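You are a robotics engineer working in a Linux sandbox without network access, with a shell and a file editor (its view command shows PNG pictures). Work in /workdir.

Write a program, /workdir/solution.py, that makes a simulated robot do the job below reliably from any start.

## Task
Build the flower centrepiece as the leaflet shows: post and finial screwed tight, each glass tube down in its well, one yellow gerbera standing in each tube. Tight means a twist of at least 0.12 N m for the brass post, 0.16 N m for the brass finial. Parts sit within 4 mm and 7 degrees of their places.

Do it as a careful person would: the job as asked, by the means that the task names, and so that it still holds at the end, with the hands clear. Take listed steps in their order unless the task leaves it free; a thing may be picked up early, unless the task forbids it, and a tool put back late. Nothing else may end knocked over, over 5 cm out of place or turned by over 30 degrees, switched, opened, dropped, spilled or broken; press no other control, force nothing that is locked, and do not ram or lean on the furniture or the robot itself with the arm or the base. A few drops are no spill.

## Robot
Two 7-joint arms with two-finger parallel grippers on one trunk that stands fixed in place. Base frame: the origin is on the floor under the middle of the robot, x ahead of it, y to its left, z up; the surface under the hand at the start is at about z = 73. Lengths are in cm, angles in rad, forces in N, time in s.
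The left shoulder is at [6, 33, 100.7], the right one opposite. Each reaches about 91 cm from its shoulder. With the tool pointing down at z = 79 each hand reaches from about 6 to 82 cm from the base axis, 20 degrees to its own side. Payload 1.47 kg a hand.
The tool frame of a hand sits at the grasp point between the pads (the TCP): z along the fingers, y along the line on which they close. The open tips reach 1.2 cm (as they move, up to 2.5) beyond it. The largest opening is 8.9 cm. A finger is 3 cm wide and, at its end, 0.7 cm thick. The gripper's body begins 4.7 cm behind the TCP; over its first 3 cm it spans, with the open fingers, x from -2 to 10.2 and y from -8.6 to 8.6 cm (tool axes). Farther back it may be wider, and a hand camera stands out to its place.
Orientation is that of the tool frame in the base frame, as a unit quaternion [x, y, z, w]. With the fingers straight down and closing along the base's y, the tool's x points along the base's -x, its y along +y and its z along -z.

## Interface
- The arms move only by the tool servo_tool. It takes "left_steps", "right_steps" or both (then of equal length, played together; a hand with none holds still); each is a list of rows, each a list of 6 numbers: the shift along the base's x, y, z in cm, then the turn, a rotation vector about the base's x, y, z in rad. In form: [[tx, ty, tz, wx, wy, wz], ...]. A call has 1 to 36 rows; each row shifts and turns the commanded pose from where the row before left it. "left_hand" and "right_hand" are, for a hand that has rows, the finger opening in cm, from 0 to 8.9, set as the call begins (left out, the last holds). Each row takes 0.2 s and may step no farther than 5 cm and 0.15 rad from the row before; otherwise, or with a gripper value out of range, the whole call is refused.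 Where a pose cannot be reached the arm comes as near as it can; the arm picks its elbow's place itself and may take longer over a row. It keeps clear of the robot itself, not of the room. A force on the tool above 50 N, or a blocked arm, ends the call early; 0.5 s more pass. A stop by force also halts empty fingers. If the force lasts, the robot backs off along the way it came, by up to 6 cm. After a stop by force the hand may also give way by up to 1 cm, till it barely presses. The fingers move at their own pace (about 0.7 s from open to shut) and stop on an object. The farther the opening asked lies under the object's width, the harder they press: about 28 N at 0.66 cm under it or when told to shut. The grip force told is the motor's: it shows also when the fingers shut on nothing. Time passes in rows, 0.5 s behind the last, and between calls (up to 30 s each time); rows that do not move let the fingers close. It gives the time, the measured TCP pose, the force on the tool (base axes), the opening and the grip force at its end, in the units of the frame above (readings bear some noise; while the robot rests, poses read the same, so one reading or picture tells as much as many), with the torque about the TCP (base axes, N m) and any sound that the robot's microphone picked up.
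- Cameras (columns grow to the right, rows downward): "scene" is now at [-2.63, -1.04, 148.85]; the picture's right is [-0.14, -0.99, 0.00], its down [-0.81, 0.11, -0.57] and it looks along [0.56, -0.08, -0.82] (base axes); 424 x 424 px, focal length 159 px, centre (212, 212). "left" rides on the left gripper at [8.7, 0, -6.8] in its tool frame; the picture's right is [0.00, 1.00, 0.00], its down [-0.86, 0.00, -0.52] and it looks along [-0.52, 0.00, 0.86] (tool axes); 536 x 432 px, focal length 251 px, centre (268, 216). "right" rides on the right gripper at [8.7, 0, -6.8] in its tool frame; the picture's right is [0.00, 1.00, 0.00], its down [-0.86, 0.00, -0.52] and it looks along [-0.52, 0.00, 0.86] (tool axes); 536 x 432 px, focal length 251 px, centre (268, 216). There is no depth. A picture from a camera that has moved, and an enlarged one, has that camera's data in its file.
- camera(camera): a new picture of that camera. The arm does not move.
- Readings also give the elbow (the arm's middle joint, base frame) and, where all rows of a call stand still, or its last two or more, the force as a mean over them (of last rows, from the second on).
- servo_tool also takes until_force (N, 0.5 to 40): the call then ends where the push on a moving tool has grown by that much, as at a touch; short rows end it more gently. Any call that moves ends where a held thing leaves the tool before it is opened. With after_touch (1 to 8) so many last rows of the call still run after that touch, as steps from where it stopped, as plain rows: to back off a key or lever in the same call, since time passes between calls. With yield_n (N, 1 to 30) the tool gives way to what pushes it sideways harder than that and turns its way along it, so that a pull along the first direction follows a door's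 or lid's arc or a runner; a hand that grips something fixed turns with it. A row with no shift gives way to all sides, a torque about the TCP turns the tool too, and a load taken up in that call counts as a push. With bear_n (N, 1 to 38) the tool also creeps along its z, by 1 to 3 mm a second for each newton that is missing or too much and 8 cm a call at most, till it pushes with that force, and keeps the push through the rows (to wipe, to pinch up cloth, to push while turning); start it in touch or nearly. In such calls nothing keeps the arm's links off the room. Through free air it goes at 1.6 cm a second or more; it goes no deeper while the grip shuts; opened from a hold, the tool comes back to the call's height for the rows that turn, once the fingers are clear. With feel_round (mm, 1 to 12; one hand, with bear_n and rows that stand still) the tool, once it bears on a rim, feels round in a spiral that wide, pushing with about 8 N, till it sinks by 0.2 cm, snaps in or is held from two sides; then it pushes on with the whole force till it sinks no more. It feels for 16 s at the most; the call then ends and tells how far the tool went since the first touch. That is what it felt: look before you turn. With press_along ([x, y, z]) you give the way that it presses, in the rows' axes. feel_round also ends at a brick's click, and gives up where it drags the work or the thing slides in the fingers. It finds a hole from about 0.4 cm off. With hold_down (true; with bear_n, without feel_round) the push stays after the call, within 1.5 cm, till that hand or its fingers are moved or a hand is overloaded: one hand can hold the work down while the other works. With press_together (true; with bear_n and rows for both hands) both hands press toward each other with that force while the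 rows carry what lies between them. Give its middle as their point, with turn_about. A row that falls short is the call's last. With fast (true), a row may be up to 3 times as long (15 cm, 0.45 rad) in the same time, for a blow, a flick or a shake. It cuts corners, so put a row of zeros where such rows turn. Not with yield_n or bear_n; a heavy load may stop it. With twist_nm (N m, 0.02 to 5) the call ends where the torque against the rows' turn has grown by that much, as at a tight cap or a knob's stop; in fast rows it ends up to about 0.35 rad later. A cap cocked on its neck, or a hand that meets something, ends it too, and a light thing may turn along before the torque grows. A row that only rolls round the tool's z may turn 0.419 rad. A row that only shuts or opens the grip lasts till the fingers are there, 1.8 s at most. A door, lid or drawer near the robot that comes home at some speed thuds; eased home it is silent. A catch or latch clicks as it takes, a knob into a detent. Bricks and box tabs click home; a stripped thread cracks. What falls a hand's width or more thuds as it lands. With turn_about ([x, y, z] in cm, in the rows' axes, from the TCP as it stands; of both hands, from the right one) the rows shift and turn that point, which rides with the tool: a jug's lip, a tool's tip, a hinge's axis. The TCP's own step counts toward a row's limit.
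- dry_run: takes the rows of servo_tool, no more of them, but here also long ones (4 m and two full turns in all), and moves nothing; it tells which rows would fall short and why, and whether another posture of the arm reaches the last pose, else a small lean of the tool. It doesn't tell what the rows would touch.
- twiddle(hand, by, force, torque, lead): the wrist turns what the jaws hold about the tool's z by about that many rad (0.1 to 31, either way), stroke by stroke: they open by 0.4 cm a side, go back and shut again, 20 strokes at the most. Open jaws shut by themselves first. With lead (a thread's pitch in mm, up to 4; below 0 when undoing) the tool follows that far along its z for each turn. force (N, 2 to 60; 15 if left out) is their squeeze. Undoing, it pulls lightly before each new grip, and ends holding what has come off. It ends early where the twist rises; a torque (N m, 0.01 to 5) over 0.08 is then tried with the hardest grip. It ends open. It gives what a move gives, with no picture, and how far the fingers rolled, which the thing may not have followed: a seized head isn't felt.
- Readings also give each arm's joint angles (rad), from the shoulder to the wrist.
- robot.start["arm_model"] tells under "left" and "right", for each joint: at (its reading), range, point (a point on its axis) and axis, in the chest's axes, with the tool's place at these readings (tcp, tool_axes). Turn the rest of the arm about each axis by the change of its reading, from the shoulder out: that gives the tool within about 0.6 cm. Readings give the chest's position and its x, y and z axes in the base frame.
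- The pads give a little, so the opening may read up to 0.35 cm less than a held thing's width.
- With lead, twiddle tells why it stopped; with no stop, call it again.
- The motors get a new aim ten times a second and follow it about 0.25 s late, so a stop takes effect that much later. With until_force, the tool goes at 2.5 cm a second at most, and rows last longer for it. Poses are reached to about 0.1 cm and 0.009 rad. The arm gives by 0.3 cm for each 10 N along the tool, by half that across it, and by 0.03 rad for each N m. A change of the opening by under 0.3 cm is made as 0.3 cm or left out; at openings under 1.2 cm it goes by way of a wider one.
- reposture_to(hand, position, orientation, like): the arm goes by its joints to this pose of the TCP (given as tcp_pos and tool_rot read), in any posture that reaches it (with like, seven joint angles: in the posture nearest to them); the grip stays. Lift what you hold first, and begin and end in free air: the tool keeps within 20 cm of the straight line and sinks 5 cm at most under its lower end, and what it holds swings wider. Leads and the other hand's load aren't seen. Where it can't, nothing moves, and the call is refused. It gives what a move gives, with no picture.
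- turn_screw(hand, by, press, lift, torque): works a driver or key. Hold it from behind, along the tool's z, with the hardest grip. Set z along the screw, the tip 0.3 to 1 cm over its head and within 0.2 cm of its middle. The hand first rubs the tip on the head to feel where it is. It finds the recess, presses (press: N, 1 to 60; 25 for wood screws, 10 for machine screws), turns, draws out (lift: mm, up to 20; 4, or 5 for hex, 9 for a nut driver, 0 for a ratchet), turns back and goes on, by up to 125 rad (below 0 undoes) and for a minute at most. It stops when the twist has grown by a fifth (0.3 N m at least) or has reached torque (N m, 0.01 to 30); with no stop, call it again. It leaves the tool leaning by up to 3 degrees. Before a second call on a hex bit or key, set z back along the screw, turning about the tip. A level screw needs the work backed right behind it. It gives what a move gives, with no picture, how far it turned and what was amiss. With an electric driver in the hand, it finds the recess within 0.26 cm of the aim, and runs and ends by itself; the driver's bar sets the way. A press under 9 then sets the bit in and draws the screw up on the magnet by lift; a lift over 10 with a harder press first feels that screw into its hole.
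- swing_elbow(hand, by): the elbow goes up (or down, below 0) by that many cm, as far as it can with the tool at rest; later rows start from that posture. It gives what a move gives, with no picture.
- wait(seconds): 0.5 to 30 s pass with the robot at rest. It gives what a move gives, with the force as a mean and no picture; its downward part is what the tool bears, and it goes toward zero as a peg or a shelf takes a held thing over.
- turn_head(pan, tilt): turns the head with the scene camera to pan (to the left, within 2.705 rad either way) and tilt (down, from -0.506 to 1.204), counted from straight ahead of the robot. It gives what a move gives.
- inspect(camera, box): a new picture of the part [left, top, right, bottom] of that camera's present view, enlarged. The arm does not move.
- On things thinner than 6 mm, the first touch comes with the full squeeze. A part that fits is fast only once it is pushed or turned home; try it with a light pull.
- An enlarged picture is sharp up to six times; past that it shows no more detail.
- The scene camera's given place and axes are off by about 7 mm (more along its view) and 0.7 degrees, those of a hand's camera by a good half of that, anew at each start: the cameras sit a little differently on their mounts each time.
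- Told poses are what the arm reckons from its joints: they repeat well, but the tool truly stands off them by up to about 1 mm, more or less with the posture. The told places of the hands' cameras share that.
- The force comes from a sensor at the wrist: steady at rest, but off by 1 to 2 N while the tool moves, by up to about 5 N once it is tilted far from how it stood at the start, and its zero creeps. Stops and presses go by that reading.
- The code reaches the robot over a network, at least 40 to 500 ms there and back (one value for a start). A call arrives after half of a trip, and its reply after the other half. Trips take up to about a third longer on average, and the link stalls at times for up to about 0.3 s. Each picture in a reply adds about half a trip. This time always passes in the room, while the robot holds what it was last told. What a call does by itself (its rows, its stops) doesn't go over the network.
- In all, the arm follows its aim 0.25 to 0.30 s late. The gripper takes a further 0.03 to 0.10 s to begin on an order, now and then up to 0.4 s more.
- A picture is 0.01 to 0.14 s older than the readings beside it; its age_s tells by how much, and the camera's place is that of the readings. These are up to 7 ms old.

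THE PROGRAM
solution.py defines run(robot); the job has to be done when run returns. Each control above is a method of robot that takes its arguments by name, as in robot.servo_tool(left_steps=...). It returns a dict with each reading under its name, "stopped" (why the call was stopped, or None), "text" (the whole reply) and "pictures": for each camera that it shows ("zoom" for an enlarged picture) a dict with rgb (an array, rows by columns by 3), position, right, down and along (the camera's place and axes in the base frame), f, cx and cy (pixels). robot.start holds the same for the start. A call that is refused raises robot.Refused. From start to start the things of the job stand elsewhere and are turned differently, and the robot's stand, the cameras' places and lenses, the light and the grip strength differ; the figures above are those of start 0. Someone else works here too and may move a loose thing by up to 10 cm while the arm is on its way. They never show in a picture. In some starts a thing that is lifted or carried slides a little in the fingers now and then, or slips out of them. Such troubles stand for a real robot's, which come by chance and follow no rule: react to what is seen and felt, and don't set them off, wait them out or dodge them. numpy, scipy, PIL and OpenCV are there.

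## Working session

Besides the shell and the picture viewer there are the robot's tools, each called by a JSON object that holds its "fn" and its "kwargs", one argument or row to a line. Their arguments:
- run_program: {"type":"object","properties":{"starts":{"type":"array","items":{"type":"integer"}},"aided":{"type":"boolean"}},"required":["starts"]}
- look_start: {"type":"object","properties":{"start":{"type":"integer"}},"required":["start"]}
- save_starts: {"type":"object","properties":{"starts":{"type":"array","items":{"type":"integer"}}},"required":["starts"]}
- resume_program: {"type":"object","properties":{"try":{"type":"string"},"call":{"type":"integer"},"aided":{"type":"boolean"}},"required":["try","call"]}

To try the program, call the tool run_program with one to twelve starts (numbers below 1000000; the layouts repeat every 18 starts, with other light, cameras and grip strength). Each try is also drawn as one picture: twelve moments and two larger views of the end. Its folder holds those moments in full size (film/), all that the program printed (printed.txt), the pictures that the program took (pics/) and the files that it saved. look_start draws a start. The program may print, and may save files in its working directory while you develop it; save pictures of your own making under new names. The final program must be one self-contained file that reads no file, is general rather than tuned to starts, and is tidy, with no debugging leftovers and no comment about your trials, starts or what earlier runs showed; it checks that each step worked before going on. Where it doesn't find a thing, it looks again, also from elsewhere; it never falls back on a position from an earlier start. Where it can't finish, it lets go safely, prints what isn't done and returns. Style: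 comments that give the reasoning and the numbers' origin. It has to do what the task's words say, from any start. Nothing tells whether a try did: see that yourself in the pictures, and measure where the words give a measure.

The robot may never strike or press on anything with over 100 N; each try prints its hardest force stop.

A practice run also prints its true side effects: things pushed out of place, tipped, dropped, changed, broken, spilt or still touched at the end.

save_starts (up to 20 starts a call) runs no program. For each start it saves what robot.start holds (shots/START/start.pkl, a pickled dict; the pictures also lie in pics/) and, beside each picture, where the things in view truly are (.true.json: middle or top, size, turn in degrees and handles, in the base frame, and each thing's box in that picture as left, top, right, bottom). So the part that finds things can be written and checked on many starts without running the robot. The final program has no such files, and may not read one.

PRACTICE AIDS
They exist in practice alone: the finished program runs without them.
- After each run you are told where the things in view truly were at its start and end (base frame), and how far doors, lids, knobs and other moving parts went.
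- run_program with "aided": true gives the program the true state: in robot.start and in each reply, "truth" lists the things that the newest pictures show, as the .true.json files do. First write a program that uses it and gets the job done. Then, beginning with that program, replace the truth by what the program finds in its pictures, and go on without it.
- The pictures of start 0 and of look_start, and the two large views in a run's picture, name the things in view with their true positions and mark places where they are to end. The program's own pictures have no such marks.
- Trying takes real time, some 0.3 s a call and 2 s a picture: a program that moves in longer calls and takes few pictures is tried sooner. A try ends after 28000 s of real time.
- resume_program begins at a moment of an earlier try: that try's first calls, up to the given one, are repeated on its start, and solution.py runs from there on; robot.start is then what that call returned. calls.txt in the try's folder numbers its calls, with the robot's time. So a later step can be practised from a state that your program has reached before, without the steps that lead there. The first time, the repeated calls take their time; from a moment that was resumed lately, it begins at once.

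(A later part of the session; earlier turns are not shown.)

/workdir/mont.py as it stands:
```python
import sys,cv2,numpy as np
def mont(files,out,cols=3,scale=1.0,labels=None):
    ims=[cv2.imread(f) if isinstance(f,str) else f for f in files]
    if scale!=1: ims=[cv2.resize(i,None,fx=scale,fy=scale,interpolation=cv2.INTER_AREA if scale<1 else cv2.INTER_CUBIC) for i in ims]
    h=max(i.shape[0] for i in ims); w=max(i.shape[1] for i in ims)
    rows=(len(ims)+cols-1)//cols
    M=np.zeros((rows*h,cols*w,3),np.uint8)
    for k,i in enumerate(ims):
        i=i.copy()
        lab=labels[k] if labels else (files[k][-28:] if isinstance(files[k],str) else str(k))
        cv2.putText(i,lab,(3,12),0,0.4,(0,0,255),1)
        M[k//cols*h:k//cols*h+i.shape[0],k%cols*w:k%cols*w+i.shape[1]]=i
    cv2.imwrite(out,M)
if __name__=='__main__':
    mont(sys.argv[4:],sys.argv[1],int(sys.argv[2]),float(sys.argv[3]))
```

View /workdir/runs/003_start0/film.png

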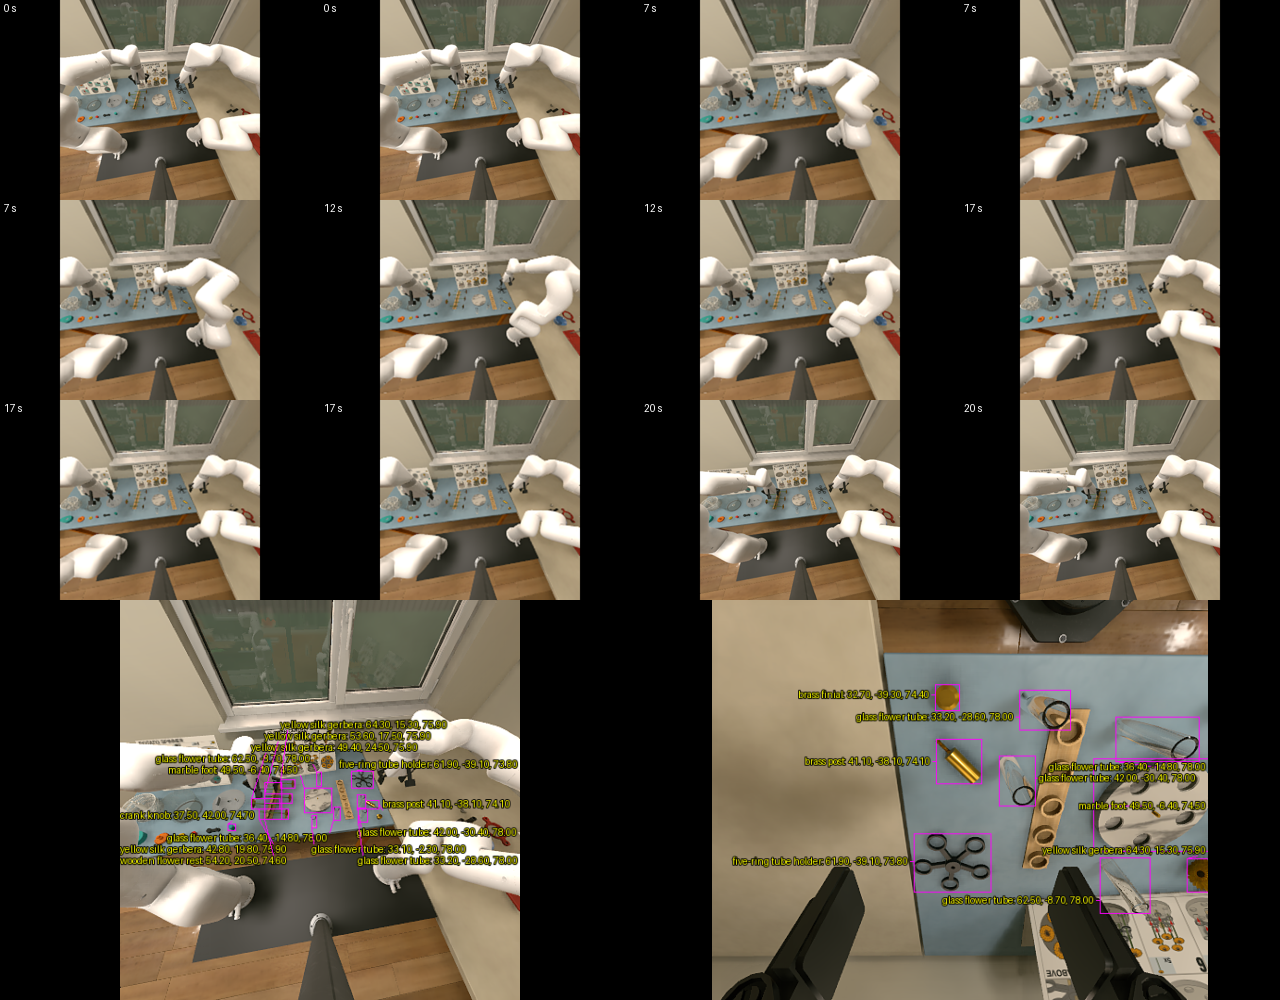

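```bash
cd /workdir; cat > devlib.py <<'E'
import numpy as np, json, pickle
from scipy.spatial.transform import Rotation as Rot
D=Rot.from_quat([0,1,0,0])
CAM=np.array([8.66,0,-6.75]); ALONG=np.array([-0.517,0,0.856])
def ori(yaw=0,pitch=0):
    "yaw: heading of -x_tool; pitch>0: fingers point outward (camera on the near/upper side)... degrees"
    return Rot.from_euler('z',yaw,degrees=True)*Rot.from_euler('y',-pitch,degrees=True)*D
class Dev:
    def __init__(s,robot):
        s.r=robot; s.st=dict(robot.start); s.shots=[]
    def pose(s,h): return np.array(s.st[h+'_tcp_pos']),Rot.from_quat(s.st[h+'_tool_rot'])
    def rows(s,h,p,R=None,v=4,wv=0.13):
        p0,R0=s.pose(h)
        if R is None:R=R0
        w=(R*R0.inv()).as_rotvec(); d=np.array(p)-p0
        n=int(max(1,np.ceil(np.linalg.norm(d)/v),np.ceil(np.linalg.norm(w)/wv)))
        return [[float(x) for x in list(d/n)+list(w/n)]]*n
    def up(s,r):
        s.st.update({k:v for k,v in r.items() if k!='pictures'}); return r
    def go(s,h,p,R=None,v=4,hand=None,**kw):
        rows=s.rows(h,p,R,v)
        if hand is not None: kw[h+'_hand']=hand
        while rows:
            r=s.up(s.r.servo_tool(**{h+'_steps':rows[:36]},**kw)); rows=rows[36:]
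            if r['stopped']: break
        e=np.array(p)-s.pose(h)[0]
        print(h,'go',np.round(p,2),'err',np.round(e,2),'q',s.st[h+'_joint angles'],'F',s.st[h+'_force'],'gap',s.st[h+'_finger_gap'],s.st[h+'_finger_force'],'t',s.st['time'],r['stopped'] or '')
        return r
    def grip(s,h,w):
        r=s.up(s.r.servo_tool(**{h+'_steps':[[0]*6],h+'_hand':w}))
        print(h,'grip',w,s.st[h+'_finger_gap'],s.st[h+'_finger_force'],s.st[h+'_force'],s.st[h+'_tcp_pos'])
        return r
    def snap(s,h,tag,target=None,half=None):
        if target is None:
            r=s.r.camera(camera=h); pic=r['pictures'][h]
        else:
            if h=='scene':
                c=s.r.start['pictures']['scene']; q=np.array(target)-c['position']; x,y,z=q@c['right'],q@c['down'],q@c['along']; f=c['f'];cx=cy=212;W=H=424
            else:
                p,R=s.pose(h); q=R.inv().apply(np.array(target)-p)-CAM
                x,y,z=q[1],q@np.array([-0.856,0,-0.517]),q@ALONG; f=251.3;cx=268;cy=216;W=536;H=432
            u=cx+f*x/z; v=cy+f*y/z; b=f*half/z; a=b*W/H
            box=[int(max(0,u-a)),int(max(0,v-b)),int(min(W,u+a)),int(min(H,v+b))]
            r=s.r.inspect(camera=h,box=box); pic=r['pictures']['zoom']
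        s.shots.append(dict(tag=tag,hand=h,pic=pic,st={k:v for k,v in s.st.items() if k not in('pictures','arm_model','text')},keys=list(r.keys())))
        pickle.dump(s.shots,open('shots.pkl','wb'))
        return r
    def view(s,h,target,dist,R,off=0,**kw):
        "camera at dist from target, the target on the optical axis turned by off deg toward picture top"
        d=Rot.from_euler('y',off,degrees=True).apply(ALONG)
        p=np.array(target)-R.apply(CAM+d*dist)
        return s.go(h,p,R,**kw)
E
cat > solution.py <<'E'
import sys; sys.path.insert(0,'/workdir')
from devlib import *
def run(robot):
    d=Dev(robot)
    d.go('left',[35,35,105],D)
    F=[49.5,-6.4,75]
    for yaw,pitch,dist in[(0,0,28),(0,-25,30),(45,0,28),(90,0,28),(90,25,32),(45,35,34),(0,35,34)]:
        d.view('right',F,dist,ori(yaw,pitch),12); d.snap('right',f'foot',F,10)
    d.snap('right','full')
    d.go('right',[36,-15,92],ori(0,75)); d.snap('right','stud',F,3)
    d.go('right',[30,-25,98],ori(0,20))
    H=[61.9,-39.1,74]
    for yaw,pitch,dist in[(0,-25,28),(0,20,28),(60,20,28),(0,45,40)]:
        d.view('right',H,dist,ori(yaw,pitch),12); d.snap('right',f'holder',H,9)
    d.go('right',[55,-40,90],ori(0,60)); d.snap('right','holder',H,4)
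    d.go('right',[45,-55,92],ori(60,20))
    P=[41.1,-38.1,74.1];N=[32.7,-39.3,74.4]
    d.view('right',P,25,ori(30,-25),12); d.snap('right','post',P,5); d.snap('right','finial',N,3)
    d.go('right',[35,-60,92],ori(90,30));d.go('right',[33,-60,82],ori(90,55)); d.snap('right','finial',N,3); d.snap('right','post',P,5);d.snap('right','tube',[33.2,-28.6,78],7)
    d.go('right',[35,-60,95],ori(60,10))
    d.go('right',[45,-25,100],ori(0,0))
    G=[49.4,24.5,75.9]
    for yaw,pitch,dist in[(0,-25,28),(0,20,28),(-70,30,30)]:
        d.view('left',G,dist,ori(yaw,pitch),12); d.snap('left',f'flower',G,10)
    d.go('left',[28,20,95],ori(0,30)); d.go('left',[27,18,83],ori(0,65)); d.snap('left','flower',[42.8,19.8,75.9],9)
    d.go('left',[28,20,100],ori(0,30))
    d.go('left',[40,10,100],ori(-90,60))
    T=[45,-25,108]
    for yaw in(0,90):
        d.go('right',[45,-25,100],ori(yaw,0))
        for w in ((8.9,4.5,0) if yaw else (8.9,0)):
            d.grip('right',w); d.snap('left',f'grip{yaw}_{w}',T,14)
E
```

```text
(no output)
```

{"fn": "run_program", "kwargs": {
  "starts": [0],
  "aided": true
}}

```text
start 0: the program ran to its end; ended at 90 s after 63 calls; force stops 0; side effects: none; picture: runs/004_start0/film.png
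truly, at the start (base frame, cm): marble foot middle [49.5, -6.4, 74.5], turned 6.0 degrees; five-ring tube holder middle [61.9, -39.1, 73.8], turned -151.0 degrees; glass flower tube middle [42.0, -30.4, 78.0], turned -15.0 degrees; glass flower tube middle [36.4, -14.8, 78.0], turned -39.0 degrees; glass flower tube middle [33.1, -2.3, 78.0], turned 4.0 degrees; glass flower tube middle [33.2, -28.6, 78.0], turned -178.0 degrees; glass flower tube middle [62.5, -8.7, 78.0], turned 22.0 degrees; yellow silk gerbera middle [42.8, 19.8, 75.9], turned -86.0 degrees; yellow silk gerbera middle [49.4, 24.5, 75.9], turned 94.0 degrees; yellow silk gerbera middle [53.6, 17.5, 75.9], turned -86.0 degrees; yellow silk gerbera middle [60.1, 22.3, 75.9], turned 94.0 degrees; yellow silk gerbera middle [64.3, 15.3, 75.9], turned -86.0 degrees; brass post middle [41.1, -38.1, 74.1], turned -136.0 degrees; brass finial middle [32.7, -39.3, 74.4], turned 166.0 degrees; wooden flower rest middle [54.2, 20.5, 74.6], turned -102.0 degrees; wooden tube stand middle [49.0, -22.8, 73.8], turned -90.0 degrees
truly, at the end (base frame, cm): marble foot middle [49.5, -6.4, 74.5], turned 6.0 degrees; five-ring tube holder middle [61.9, -39.1, 73.8], turned -151.0 degrees; glass flower tube middle [42.0, -30.4, 78.0], turned -15.0 degrees; glass flower tube middle [36.4, -14.8, 78.0], turned -39.0 degrees; glass flower tube middle [33.1, -2.3, 78.0], turned 4.0 degrees; glass flower tube middle [33.2, -28.6, 78.0], turned -178.0 degrees; glass flower tube middle [62.5, -8.7, 78.0], turned 22.0 degrees; yellow silk gerbera middle [42.8, 19.8, 75.9], turned -86.0 degrees; yellow silk gerbera middle [49.4, 24.5, 75.9], turned 94.0 degrees; yellow silk gerbera middle [53.6, 17.5, 75.9], turned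 -86.0 degrees; yellow silk gerbera middle [60.1, 22.3, 75.9], turned 94.0 degrees; yellow silk gerbera middle [64.3, 15.3, 75.9], turned -86.0 degrees; brass post middle [41.1, -38.1, 74.1], turned -136.0 degrees; brass finial middle [32.7, -39.3, 74.4], turned 166.0 degrees; wooden tube stand middle [49.0, -22.8, 73.8], turned -90.0 degrees; wooden flower rest middle [54.2, 20.5, 74.6], turned -102.0 degrees
1, -2.204] F [0.7, -0.7, 0.7] gap 8.87 0.0 t 38.6 
right go [ 45 -55  92] err [ 0.08  0.1  -0.06] q [-0.934, 0.534, 0.305, 1.534, -2.929, -1.152, -1.803] F [0.4, -0.1, 0.1] gap 8.87 0.0 t 42.5 
right go [ 47.64 -34.32  89.19] err [-0.02 -0.02 -0.02] q [0.419, 0.853, -0.637, 1.299, -2.934, -1.482, -0.703] F [0.0, 0.1, 0.4] gap 8.87 0.1 t 44.9 
right go [ 35 -60  92] err [-0.01  0.04  0.15] q [-0.646, 0.71, -0.476, 1.454, -2.604, -1.559, -2.815] F [0.3, 0.0, 0.1] gap 8.87 0.0 t 48.9 
right go [ 33 -60  82] err [-0.07 -0.11 -0.08] q [-1.236, 1.183, 0.398, 1.155, -2.986, -1.648, -2.538] F [0.5, 0.0, 0.6] gap 8.87 0.0 t 51.4 
right go [ 35 -60  95] err [0.11 0.05 0.06] q [-1.009, 0.325, 0.18, 1.705, -3.021, -1.173, -1.932] F [0.3, -0.1, 0.1] gap 8.87 0.0 t 55.8 
right go [ 45 -25 100] err [ 0.02  0.04 -0.05] q [0.464, 0.265, -0.332, 1.627, -3.049, -1.267, 0.11] F [0.2, 0.2, 0.3] gap 8.87 0.1 t 58.5 
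left go [57.26 24.5  93.98] err [-0.01  0.03  0.09] q [0.038, 0.581, 0.141, 1.3, -0.005, 1.695, -2.967] F [-1.1, -0.4, 0.3] gap 8.87 0.0 t 61.4 
left go [42.18 24.5  94.24] err [ 0.08  0.01 -0.09] q [0.101, -0.553, 0.169, 2.731, 0.003, 0.618, -2.887] F [-0.1, -0.4, 0.6] gap 8.87 0.2 t 64.0 
left go [45.36 35.6  94.01] err [ 1.07  3.89 -0.04] q [1.56, -2.021, -1.031, 2.534, -1.419, 1.773, -3.06] F [-0.6, 0.2, 0.0] gap 8.87 0.0 t 67.0 
left go [28 20 95] err [ 0.07 -0.06 -0.07] q [1.552, -1.424, -0.504, 2.983, -1.025, 1.52, -1.649] F [0.1, -0.2, 0.2] gap 8.87 0.0 t 69.5 
left go [27 18 83] err [-0.71 -1.42 -8.35] q [1.773, -1.63, -0.656, 3.163, -1.358, 1.738, -1.433] F [-0.4, 0.8, 0.1] gap 8.87 0.1 t 70.7 
left go [ 28  20 100] err [0.08 0.01 0.03] q [1.911, -1.517, -0.485, 2.817, -1.044, 1.864, -1.527] F [-0.2, -0.1, 0.1] gap 8.87 0.0 t 72.5 
left go [ 40  10 100] err [ 2.82 -2.11 -0.15] q [1.651, -2.021, -1.201, 2.77, -1.391, 1.189, -3.063] F [-0.7, 0.8, 0.3] gap 8.87 0.0 t 75.5 
right go [ 45 -25 100] err [-0.03 -0.03  0.05] q [0.469, 0.269, -0.332, 1.625, -3.054, -1.267, 0.124] F [0.2, -0.1, 0.1] gap 8.87 0.1 t 76.5 
right grip 8.9 8.87 0.1 [0.1, 0.0, 0.2] [45.02, -24.99, 99.95]
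right grip 0 0.0 22.3 [0.1, 0.0, 0.0] [45.03, -24.99, 99.95]
right go [ 45 -25 100] err [-0.04 -0.06  0.02] q [0.384, 0.262, -0.229, 1.625, -3.079, -1.264, -1.426] F [0.1, -0.1, 0.1] gap 0.0 22.8 t 83.2 
right grip 8.9 8.87 0.1 [0.0, 0.0, 0.0] [45.04, -24.94, 99.98]
right grip 4.5 4.52 0.0 [-0.1, 0.0, 0.1] [45.04, -24.94, 99.98]
right grip 0 0.0 19.8 [0.0, 0.1, 0.1] [45.04, -24.94, 99.98]
```

```bash
cd /workdir; head -22 runs/004_start0/printed.txt | cut -c1-150; ls runs/004_start0; cat > showshots.py <<'E'
import pickle,sys,cv2
from mont import mont
S=pickle.load(open(sys.argv[1]+'/shots.pkl','rb'))
idx=[int(a) for a in sys.argv[3:]] or range(len(S))
print([(i,s['tag']) for i,s in enumerate(S)])
mont([S[i]['pic']['rgb'][:,:,::-1].copy() for i in idx],'view/a.png',int(sys.argv[2]),labels=[f"{i} {S[i]['tag']}" for i in idx])
E
python3 showshots.py runs/004_start0 3 1 6 8 9 12 13 16 17 18
```

```text
left go [ 35  35 105] err [0.11 0.09 0.04] q [0.234, -0.674, -0.218, 2.374, -0.133, 1.431, -3.061] F [-0.1, 0.0, 0.2] gap 8.87 0.1 t 2.3 
right go [48.98 -6.4  94.7 ] err [0.03 0.05 0.01] q [1.576, 0.284, -1.114, 1.927, 0.283, 1.105, -2.793] F [0.4, 0.1, 0.1] gap 8.87 0.0 t 4.5 
right go [57.56 -6.4  95.07] err [ 0.   -0.13 -0.02] q [0.675, 0.958, -0.712, 0.759, 0.665, 1.99, -2.915] F [0.1, 0.6, 0.1] gap 8.87 0.0 t 7.2 
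right go [49.13 -6.77 94.7 ] err [-0.01  0.01  0.03] q [-0.621, 0.417, 1.319, 1.922, -0.445, 1.148, -3.063] F [0.0, 0.0, 0.0] gap 8.87 0.0 t 9.9 
right go [49.5  -6.92 94.7 ] err [ 0.12 -0.05  0.07] q [-0.415, 1.684, 2.145, 1.817, -1.546, 2.15, -3.061] F [-0.1, 0.0, 0.0] gap 8.87 0.0 t 12.3 
right go [ 49.5  -17.98  95.51] err [  0.16 -11.03   0.9 ] q [-0.398, 1.712, 2.173, 1.817, -1.573, 2.183, -3.061] F [-0.1, 0.0, 0.1] gap 8.87 0.0 t 14
right go [ 37.77 -18.13  94.36] err [-0.06  0.03  0.01] q [-1.499, 1.986, 2.044, 2.847, -1.545, 1.56, -2.674] F [0.3, -0.4, 0.2] gap 8.87 0.1 t 17.0 
right go [32.91 -6.4  94.36] err [-0.02  0.02  0.04] q [-0.819, 1.115, 2.142, 2.63, -1.442, 1.63, -1.218] F [0.3, -0.7, 0.4] gap 8.87 0.1 t 19.7 
right go [ 36 -15  92] err [ 0.03 -0.05 -0.03] q [-1.538, 0.593, 2.574, 3.079, -1.953, 1.347, -0.665] F [0.5, -0.9, 1.1] gap 8.87 0.1 t 23.0 
right go [ 30 -25  98] err [ 0.01  0.08 -0.02] q [-1.899, 1.365, 2.627, 2.834, -0.812, 1.475, -2.047] F [0.0, -0.5, -0.1] gap 8.87 0.0 t 26.2 
right go [ 69.76 -39.1   92.08] err [ 3.32 -1.34 -0.48] q [-0.223, 1.222, 1.082, 0.349, -0.97, 2.107, -3.044] F [-0.1, 0.5, 0.2] gap 8.87 0.1 t 29.6 
right go [ 54.68 -39.1   92.34] err [ 0.04  0.08 -0.05] q [-1.723, 0.838, 1.737, 2.293, -1.108, 0.913, -2.529] F [-0.1, -0.5, 0.1] gap 8.87 0.0 t 32.4
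right go [ 58.29 -45.36  92.34] err [ 1.84 -3.22  0.08] q [-1.559, 1.531, 1.871, 2.117, -1.407, 1.454, -3.06] F [0.0, -0.5, 0.2] gap 8.87 0.1 t 34.6 
right go [ 36.8 -39.1  92.8] err [-4.15  0.61  0.09] q [-2.34, 1.749, 1.901, 2.927, -1.621, 1.208, -2.639] F [0.2, -0.6, 0.2] gap 8.87 0.0 t 36.7 
right go [ 55 -40  90] err [-0.07 -0.07  0.  ] q [-1.95, 1.705, 1.506, 2.639, -2.473, 0.901, -2.204] F [0.7, -0.7, 0.7] gap 8.87 0.0 t 38.6 
right go [ 45 -55  92] err [ 0.08  0.1  -0.06] q [-0.934, 0.534, 0.305, 1.534, -2.929, -1.152, -1.803] F [0.4, -0.1, 0.1] gap 8.87 0.0 t 42.5 
right go [ 47.64 -34.32  89.19] err [-0.02 -0.02 -0.02] q [0.419, 0.853, -0.637, 1.299, -2.934, -1.482, -0.703] F [0.0, 0.1, 0.4] gap 8.87 0.1 t 44.9 
right go [ 35 -60  92] err [-0.01  0.04  0.15] q [-0.646, 0.71, -0.476, 1.454, -2.604, -1.559, -2.815] F [0.3, 0.0, 0.1] gap 8.87 0.0 t 48.9 
right go [ 33 -60  82] err [-0.07 -0.11 -0.08] q [-1.236, 1.183, 0.398, 1.155, -2.986, -1.648, -2.538] F [0.5, 0.0, 0.6] gap 8.87 0.0 t 51.4 
right go [ 35 -60  95] err [0.11 0.05 0.06] q [-1.009, 0.325, 0.18, 1.705, -3.021, -1.173, -1.932] F [0.3, -0.1, 0.1] gap 8.87 0.0 t 55.8 
right go [ 45 -25 100] err [ 0.02  0.04 -0.05] q [0.464, 0.265, -0.332, 1.627, -3.049, -1.267, 0.11] F [0.2, 0.2, 0.3] gap 8.87 0.1 t 58.5 
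left go [57.26 24.5  93.98] err [-0.01  0.03  0.09] q [0.038, 0.581, 0.141, 1.3, -0.005, 1.695, -2.967] F [-1.1, -0.4, 0.3] gap 8.87 0.0 t 61.4 
calls.txt
film
film.png
pics
printed.txt
shots.pkl
solution.py
[(0, 'foot'), (1, 'foot'), (2, 'foot'), (3, 'foot'), (4, 'foot'), (5, 'foot'), (6, 'foot'), (7, 'full'), (8, 'stud'), (9, 'holder'), (10, 'holder'), (11, 'holder'), (12, 'holder'), (13, 'holder'), (14, 'post'), (15, 'finial'), (16, 'finial'), (17, 'post'), (18, 'tube'), (19, 'flower'), (20, 'flower'), (21, 'flower'), (22, 'flower'), (23, 'grip0_8.9'), (24, 'grip0_0'), (25, 'grip90_8.9'), (26, 'grip90_4.5'), (27, 'grip90_0')]
```

View /workdir/view/a.png

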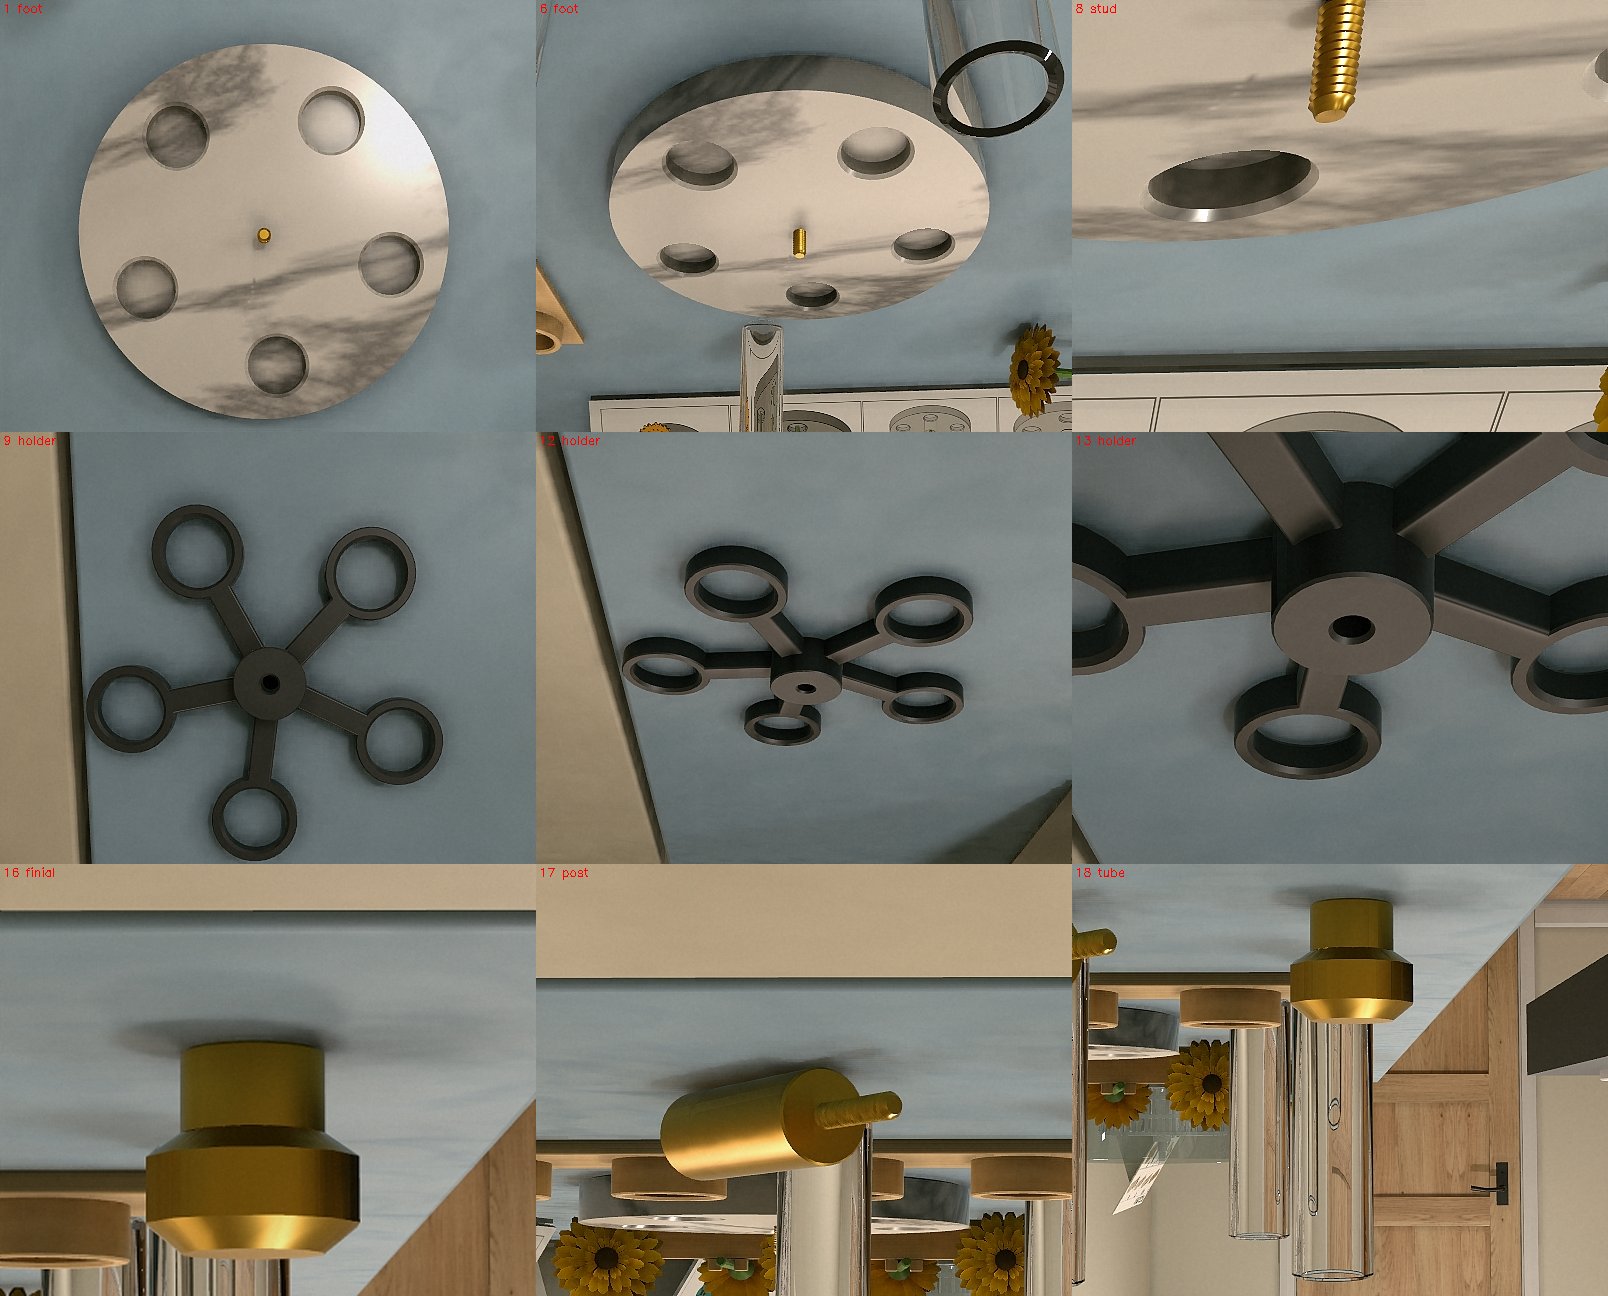

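```bash
cd /workdir; python3 showshots.py runs/004_start0 3 19 20 21 22 23 24 25 26 27 >/dev/null
```

```text
(no output)
```

View /workdir/view/a.png

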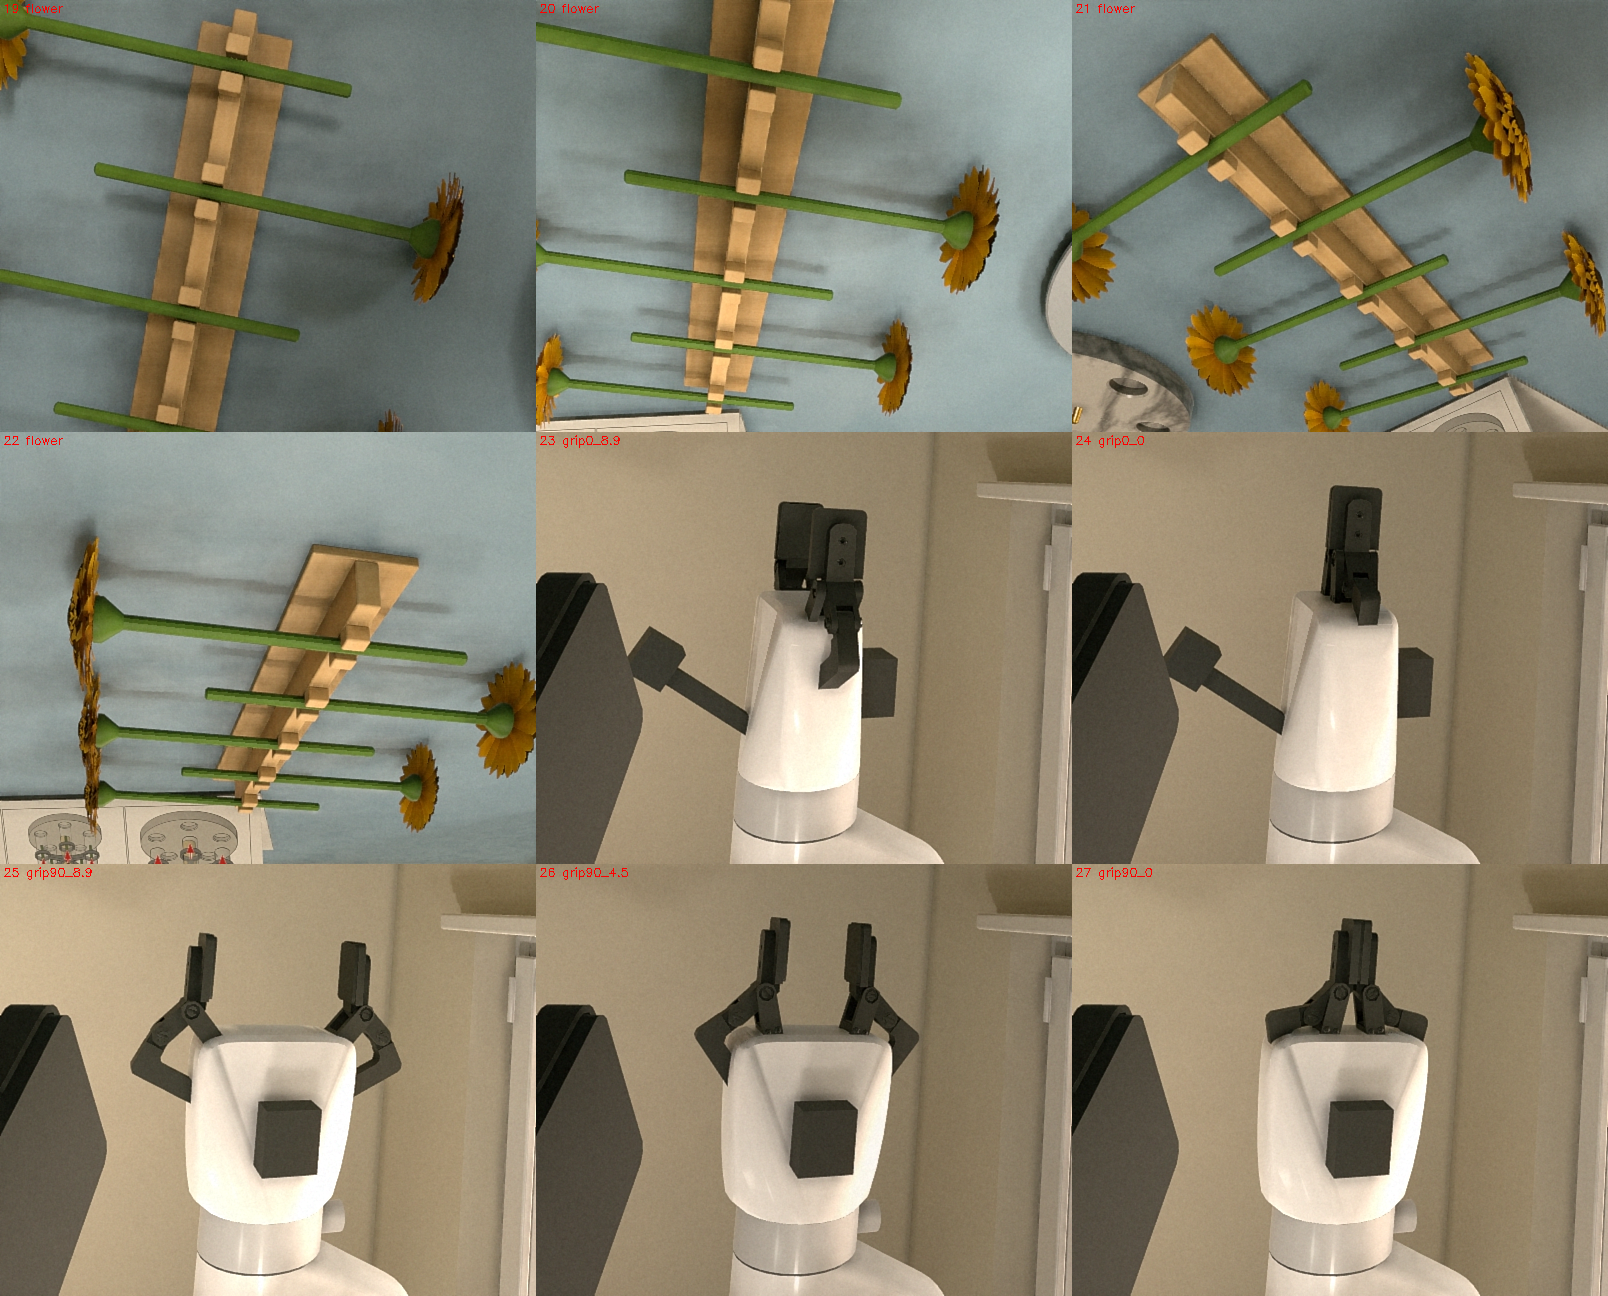

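```bash
cd /workdir; cat > rect.py <<'E'
import numpy as np,cv2,pickle
from scipy.spatial.transform import Rotation as Rot
def proj(pic,P):
    q=P-pic['position']; z=q@pic['along']
    return pic['cx']+pic['f']*(q@pic['right'])/z, pic['cy']+pic['f']*(q@pic['down'])/z
def rect(pic,o,ex,ey,xr,yr,s=20,grid=2):
    X,Y=np.meshgrid(np.arange(xr[0],xr[1],1/s),np.arange(yr[0],yr[1],1/s))
    P=np.array(o)+X[...,None]*np.array(ex)+Y[...,None]*np.array(ey)
    u,v=proj(pic,P)
    im=cv2.remap(pic['rgb'][:,:,::-1].copy(),(u-.5).astype('f'),(v-.5).astype('f'),cv2.INTER_CUBIC)
    if grid:
        ov=im.copy()
        for x in np.arange(np.ceil(xr[0]/grid)*grid,xr[1],grid):
            c=int(round((x-xr[0])*s)); cv2.line(ov,(c,0),(c,9999),(255,0,0) if x else (0,0,255),1); cv2.putText(im,'%g'%x,(c+2,im.shape[0]-4),0,.35,(0,255,255))
        for y in np.arange(np.ceil(yr[0]/grid)*grid,yr[1],grid):
            c=int(round((y-yr[0])*s)); cv2.line(ov,(0,c),(9999,c),(255,0,0) if y else (0,0,255),1); cv2.putText(im,'%g'%y,(2,c-2),0,.35,(0,255,255))
        im=cv2.addWeighted(im,.7,ov,.3,0)
    return im
E
python3 - <<'E'
from rect import *
from mont import mont
S=pickle.load(open('runs/004_start0/shots.pkl','rb'))
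ims=[]
for i in(24,25,26,27):
    s=S[i];p=np.array(s['st']['right_tcp_pos']);R=Rot.from_quat(s['st']['right_tool_rot']).as_matrix()
    ims.append(rect(s['pic'],p,R[:,0 if i==24 else 1],R[:,2],(-12,12),(-22,4),22))
mont(ims,'view/a.png',2)
E
```

```text
(no output)
```

View /workdir/view/a.png

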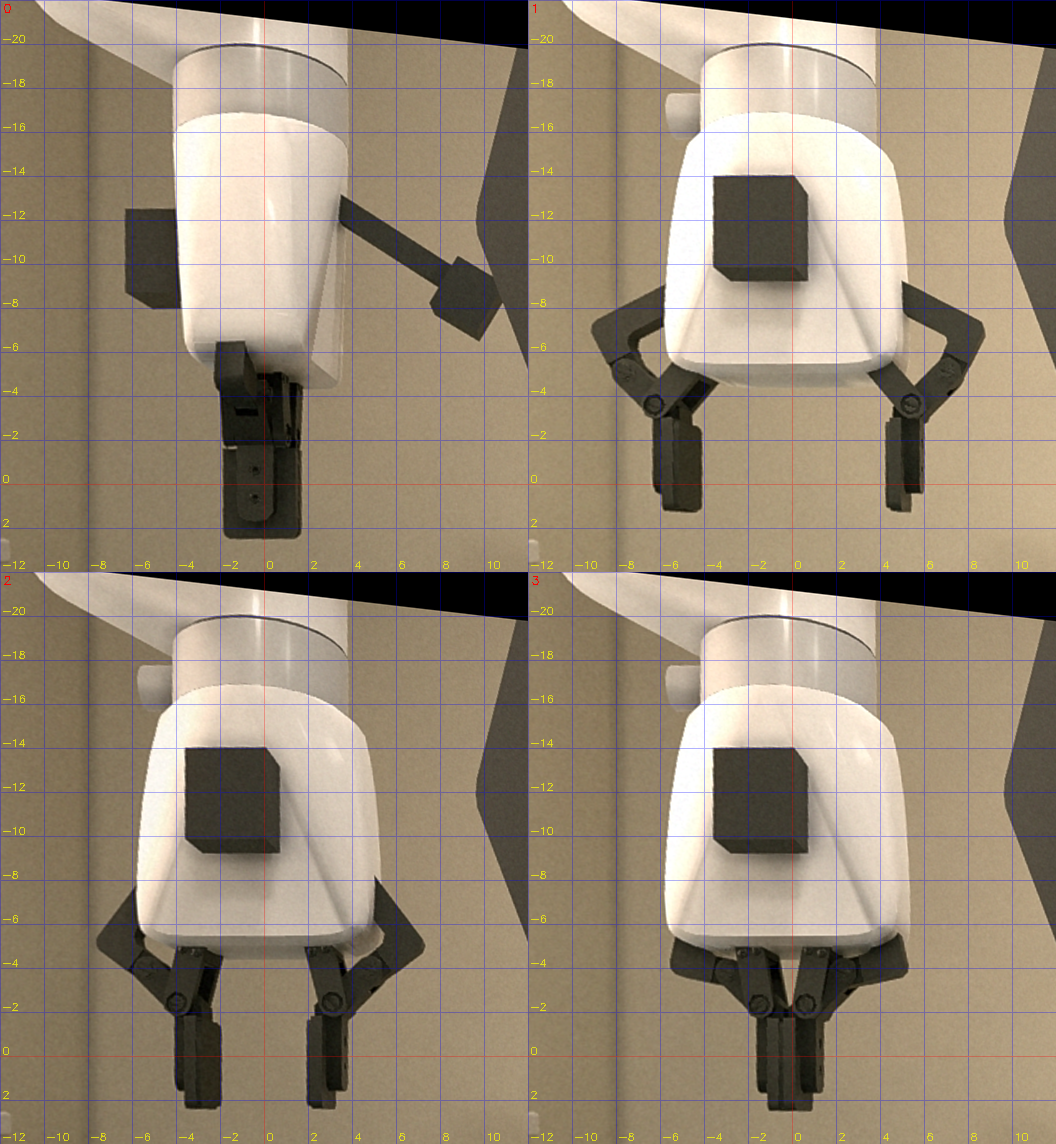

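```bash
cd /workdir; cat > kin.py <<'E'
import numpy as np
from scipy.spatial.transform import Rotation as Rot
def rodr(a,t):
    K=np.array([[0,-a[2],a[1]],[a[2],0,-a[0]],[-a[1],a[0],0]]); return np.eye(3)+np.sin(t)*K+(1-np.cos(t))*K@K
class Kin:
    def __init__(s,start,h):
        m=start['arm_model'][h]; C=np.array(start['chest axes']).T; c=np.array(start['chest position'])
        s.at=np.array(m['at']); s.lim=np.array(m['range']); s.pt=np.array(m['point'])@C.T+c; s.ax=np.array(m['axis'])@C.T; s.ax/=np.linalg.norm(s.ax,axis=1)[:,None]
        s.tcp=C@m['tcp']+c; s.R=C@np.array(m['tool_axes']).T
    def fk(s,q):
        R=np.eye(3);t=np.zeros(3);P=[];A=[]
        for i in range(7):
            P.append(R@s.pt[i]+t);A.append(R@s.ax[i])
            r=rodr(s.ax[i],q[i]-s.at[i]); t=t+R@(s.pt[i]-r@s.pt[i]); R=R@r
        return R@s.tcp+t,R@s.R,np.array(P),np.array(A)
    def track(s,q,p,R,it=6):
        q=np.array(q,float)
        for _ in range(it):
            pp,RR,P,A=s.fk(q); e=np.r_[(p-pp)/100,Rot.from_matrix(R@RR.T).as_rotvec()]
            J=np.r_[np.cross(A,pp-P).T/100,A.T]
            q=q+J.T@np.linalg.solve(J@J.T+1e-4*np.eye(6),e)
        return q
E
cat > solution.py <<'E'
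import sys; sys.path.insert(0,'/workdir')
from devlib import *
from kin import *
np.set_printoptions(precision=2,suppress=True,linewidth=200)
def run(robot):
    d=Dev(robot); K=Kin(robot.start,'right')
    d.go('left',[35,35,105],D)
    def go(p,R,**kw):
        q=d.st['right_joint angles']; p0,R0=d.pose('right'); rows=d.rows('right',p,R)
        for r in rows:
            p0=p0+r[:3];R0=Rot.from_rotvec(r[3:])*R0; q=K.track(q,p0,R0.as_matrix())
        t=d.st['time']; r=robot.dry_run(right_steps=rows[:36]); print('DRY',r['text'][:600],[k for k in r])
        d.go('right',p,R,**kw); print('   pred',q,len(rows)*.2+.5,'fkerr',K.fk(d.st['right_joint angles'])[0]-d.pose('right')[0])
    go([45,-25,100],ori(-90))
    go([45,-25,100],ori(180))
    go([60,-5,100],ori(180))
    go([33,-50,95],ori(120))
    go([33,-5,95],ori(100))
    go([70,-45,95],ori(180))
    go([85,-45,95],ori(180))
    go([50,-25,100],ori(180,-60))
    go([50,-25,100],ori(90,0))
    go([50,-25,100],ori(-20,0))
    t=d.st['time']
    r=d.up(robot.reposture_to(hand='right',position=[45,-30,105],orientation=list(ori(180).as_quat()),like=[0,-0.3,0,2,0,1.2,0])); print(r['text'],t)
    r=d.up(robot.reposture_to(hand='right',position=[45,-30,105],orientation=list(ori(180).as_quat()),like=[0.6,-0.5,-0.6,2,0,1.2,0])); print(r['time'],r['right_joint angles'],r['right_tcp_pos'])
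    r=d.up(robot.swing_elbow(hand='right',by=-5)); print(r['time'],r['right_joint angles'],r['right_tcp_pos'])
    go([50,-25,100],ori(170,0))
    for i in range(3):
        r=robot.camera(camera='right'); print({k:v for k,v in r.items() if k not in('pictures','truth')},{k:v for k,v in r['pictures']['right'].items() if k!='rgb'})
        r=robot.wait(seconds=.5);print(r['right_tcp_pos'],r['right_tool_rot'])
E
```

```text
(no output)
```

{"fn": "run_program", "kwargs": {
  "starts": [0]
}}

```text
start 0: the program ran to its end; ended at 51 s after 32 calls; force stops 0; side effects: none; picture: runs/005_start0/film.png
truly, at the start (base frame, cm): marble foot middle [49.5, -6.4, 74.5], turned 6.0 degrees; five-ring tube holder middle [61.9, -39.1, 73.8], turned -151.0 degrees; glass flower tube middle [42.0, -30.4, 78.0], turned -15.0 degrees; glass flower tube middle [36.4, -14.8, 78.0], turned -39.0 degrees; glass flower tube middle [33.1, -2.3, 78.0], turned 4.0 degrees; glass flower tube middle [33.2, -28.6, 78.0], turned -178.0 degrees; glass flower tube middle [62.5, -8.7, 78.0], turned 22.0 degrees; yellow silk gerbera middle [42.8, 19.8, 75.9], turned -86.0 degrees; yellow silk gerbera middle [49.4, 24.5, 75.9], turned 94.0 degrees; yellow silk gerbera middle [53.6, 17.5, 75.9], turned -86.0 degrees; yellow silk gerbera middle [60.1, 22.3, 75.9], turned 94.0 degrees; yellow silk gerbera middle [64.3, 15.3, 75.9], turned -86.0 degrees; brass post middle [41.1, -38.1, 74.1], turned -136.0 degrees; brass finial middle [32.7, -39.3, 74.4], turned 166.0 degrees; wooden flower rest middle [54.2, 20.5, 74.6], turned -102.0 degrees; wooden tube stand middle [49.0, -22.8, 73.8], turned -90.0 degrees
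truly, at the end (base frame, cm): marble foot middle [49.5, -6.4, 74.5], turned 6.0 degrees; five-ring tube holder middle [61.9, -39.1, 73.8], turned -151.0 degrees; glass flower tube middle [42.0, -30.4, 78.0], turned -15.0 degrees; glass flower tube middle [36.4, -14.8, 78.0], turned -39.0 degrees; glass flower tube middle [33.1, -2.3, 78.0], turned 4.0 degrees; glass flower tube middle [33.2, -28.6, 78.0], turned -178.0 degrees; glass flower tube middle [62.5, -8.7, 78.0], turned 22.0 degrees; yellow silk gerbera middle [42.8, 19.8, 75.9], turned -86.0 degrees; yellow silk gerbera middle [49.4, 24.5, 75.9], turned 94.0 degrees; yellow silk gerbera middle [53.6, 17.5, 75.9], turned -86.0 degrees; yellow silk gerbera middle [60.1, 22.3, 75.9], turned 94.0 degrees; yellow silk gerbera middle [64.3, 15.3, 75.9], turned -86.0 degrees; brass post middle [41.1, -38.1, 74.1], turned -136.0 degrees; brass finial middle [32.7, -39.3, 74.4], turned 166.0 degrees; wooden tube stand middle [49.0, -22.8, 73.8], turned -90.0 degrees; crank knob middle [37.5, 42.0, 74.7], turned -90.0 degrees
1.19  1.66] 3.5 fkerr [ 0.03 -0.02 -0.01]
DRY every row is in reach ['stopped', 'text', 'every row is in reach', 'pictures']
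right go [ 50 -25 100] err [-0.05 -0.01  0.06] q [-1.491, -0.82, 1.269, 1.993, 0.773, 1.485, 3.065] F [0.0, 0.2, 0.2] gap 8.87 0.1 t 37.1 
   pred [-0.93 -0.2   1.04  2.05  0.18  1.2   3.52] 3.5 fkerr [ 0.03  0.   -0.04]
time: 41.4
left_tcp_pos: [34.96, 34.9, 105.04]
left_tool_rot: [-0.001, 1.0, 0.0, 0.0]
left_force: [-0.1, -0.3, 0.5]
left_torque: [0.06, -0.01, 0.0]
left_finger_gap: 8.87
left_finger_force: 0.0
left_joint angles: [0.232, -0.67, -0.216, 2.37, -0.134, 1.433, -3.06]
left_elbow: [-7.6, 37.4, 126.78]
right_tcp_pos: [45.04, -30.02, 105.03]
right_tool_rot: [1.0, 0.001, -0.002, 0.002]
right_force: [0.0, 0.1, 0.1]
right_torque: [-0.03, 0.0, -0.01]
right_finger_gap: 8.87
right_finger_force: 0.0
right_joint angles: [0.019, -0.295, 0.051, 2.103, 0.012, 1.337, 0.063]
right_elbow: [2.5, -32.79, 130.28]
chest position: [-0.01, -0.01, 100.7]
chest axes: [[1.0, 0.0, 0.0], [0.0, 1.0, 0.0], [0.0, 0.0, 1.0]]
head pan, tilt: [-0.136, 0.965] 37.1
43.0 [0.531, -0.326, -0.389, 2.107, -0.12, 1.34, 0.187] [44.98, -29.98, 105.01]
44.8 [1.429, -0.716, -0.99, 2.068, -0.576, 1.525, 0.604] [44.98, -29.99, 104.98]
DRY every row is in reach ['stopped', 'text', 'every row is in reach', 'pictures']
right go [ 50 -25 100] err [0.02 0.07 0.02] q [1.681, -0.49, -1.285, 2.025, -0.494, 1.306, 0.752] F [-0.3, -0.1, -0.2] gap 8.87 0.0 t 46.4 
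   pred [ 1.68 -0.49 -1.28  2.03 -0.49  1.3   0.75] 1.1 fkerr [-0.04 -0.03 -0.05]
{'stopped': None, 'text': 'taken', 'taken': ''} {'position': array([ 58.37, -26.49, 106.71]), 'right': array([-0.17, -0.98,  0.01]), 'down': array([-0.84,  0.15,  0.51]), 'along': array([-0.51,  0.08, -0.86]), 'f': 251.3, 'cx': 268.0, 'cy': 216.0, 'age_s': 0.123}
[49.96, -25.02, 100.01] [0.996, -0.088, 0.002, 0.003]
{'stopped': None, 'text': 'taken', 'taken': ''} {'position': array([ 58.37, -26.49, 106.73]), 'right': array([-0.17, -0.98,  0.  ]), 'down': array([-0.84,  0.15,  0.51]), 'along': array([-0.51,  0.09, -0.86]), 'f': 251.3, 'cx': 268.0, 'cy': 216.0, 'age_s': 0.141}
[49.96, -25.02, 100.01] [0.996, -0.088, 0.002, 0.003]
{'stopped': None, 'text': 'taken', 'taken': ''} {'position': array([ 58.37, -26.49, 106.73]), 'right': array([-0.17, -0.98,  0.  ]), 'down': array([-0.84,  0.15,  0.51]), 'along': array([-0.51,  0.09, -0.86]), 'f': 251.3, 'cx': 268.0, 'cy': 216.0, 'age_s': 0.112}
[49.96, -25.02, 100.01] [0.996, -0.088, 0.002, 0.003]
```

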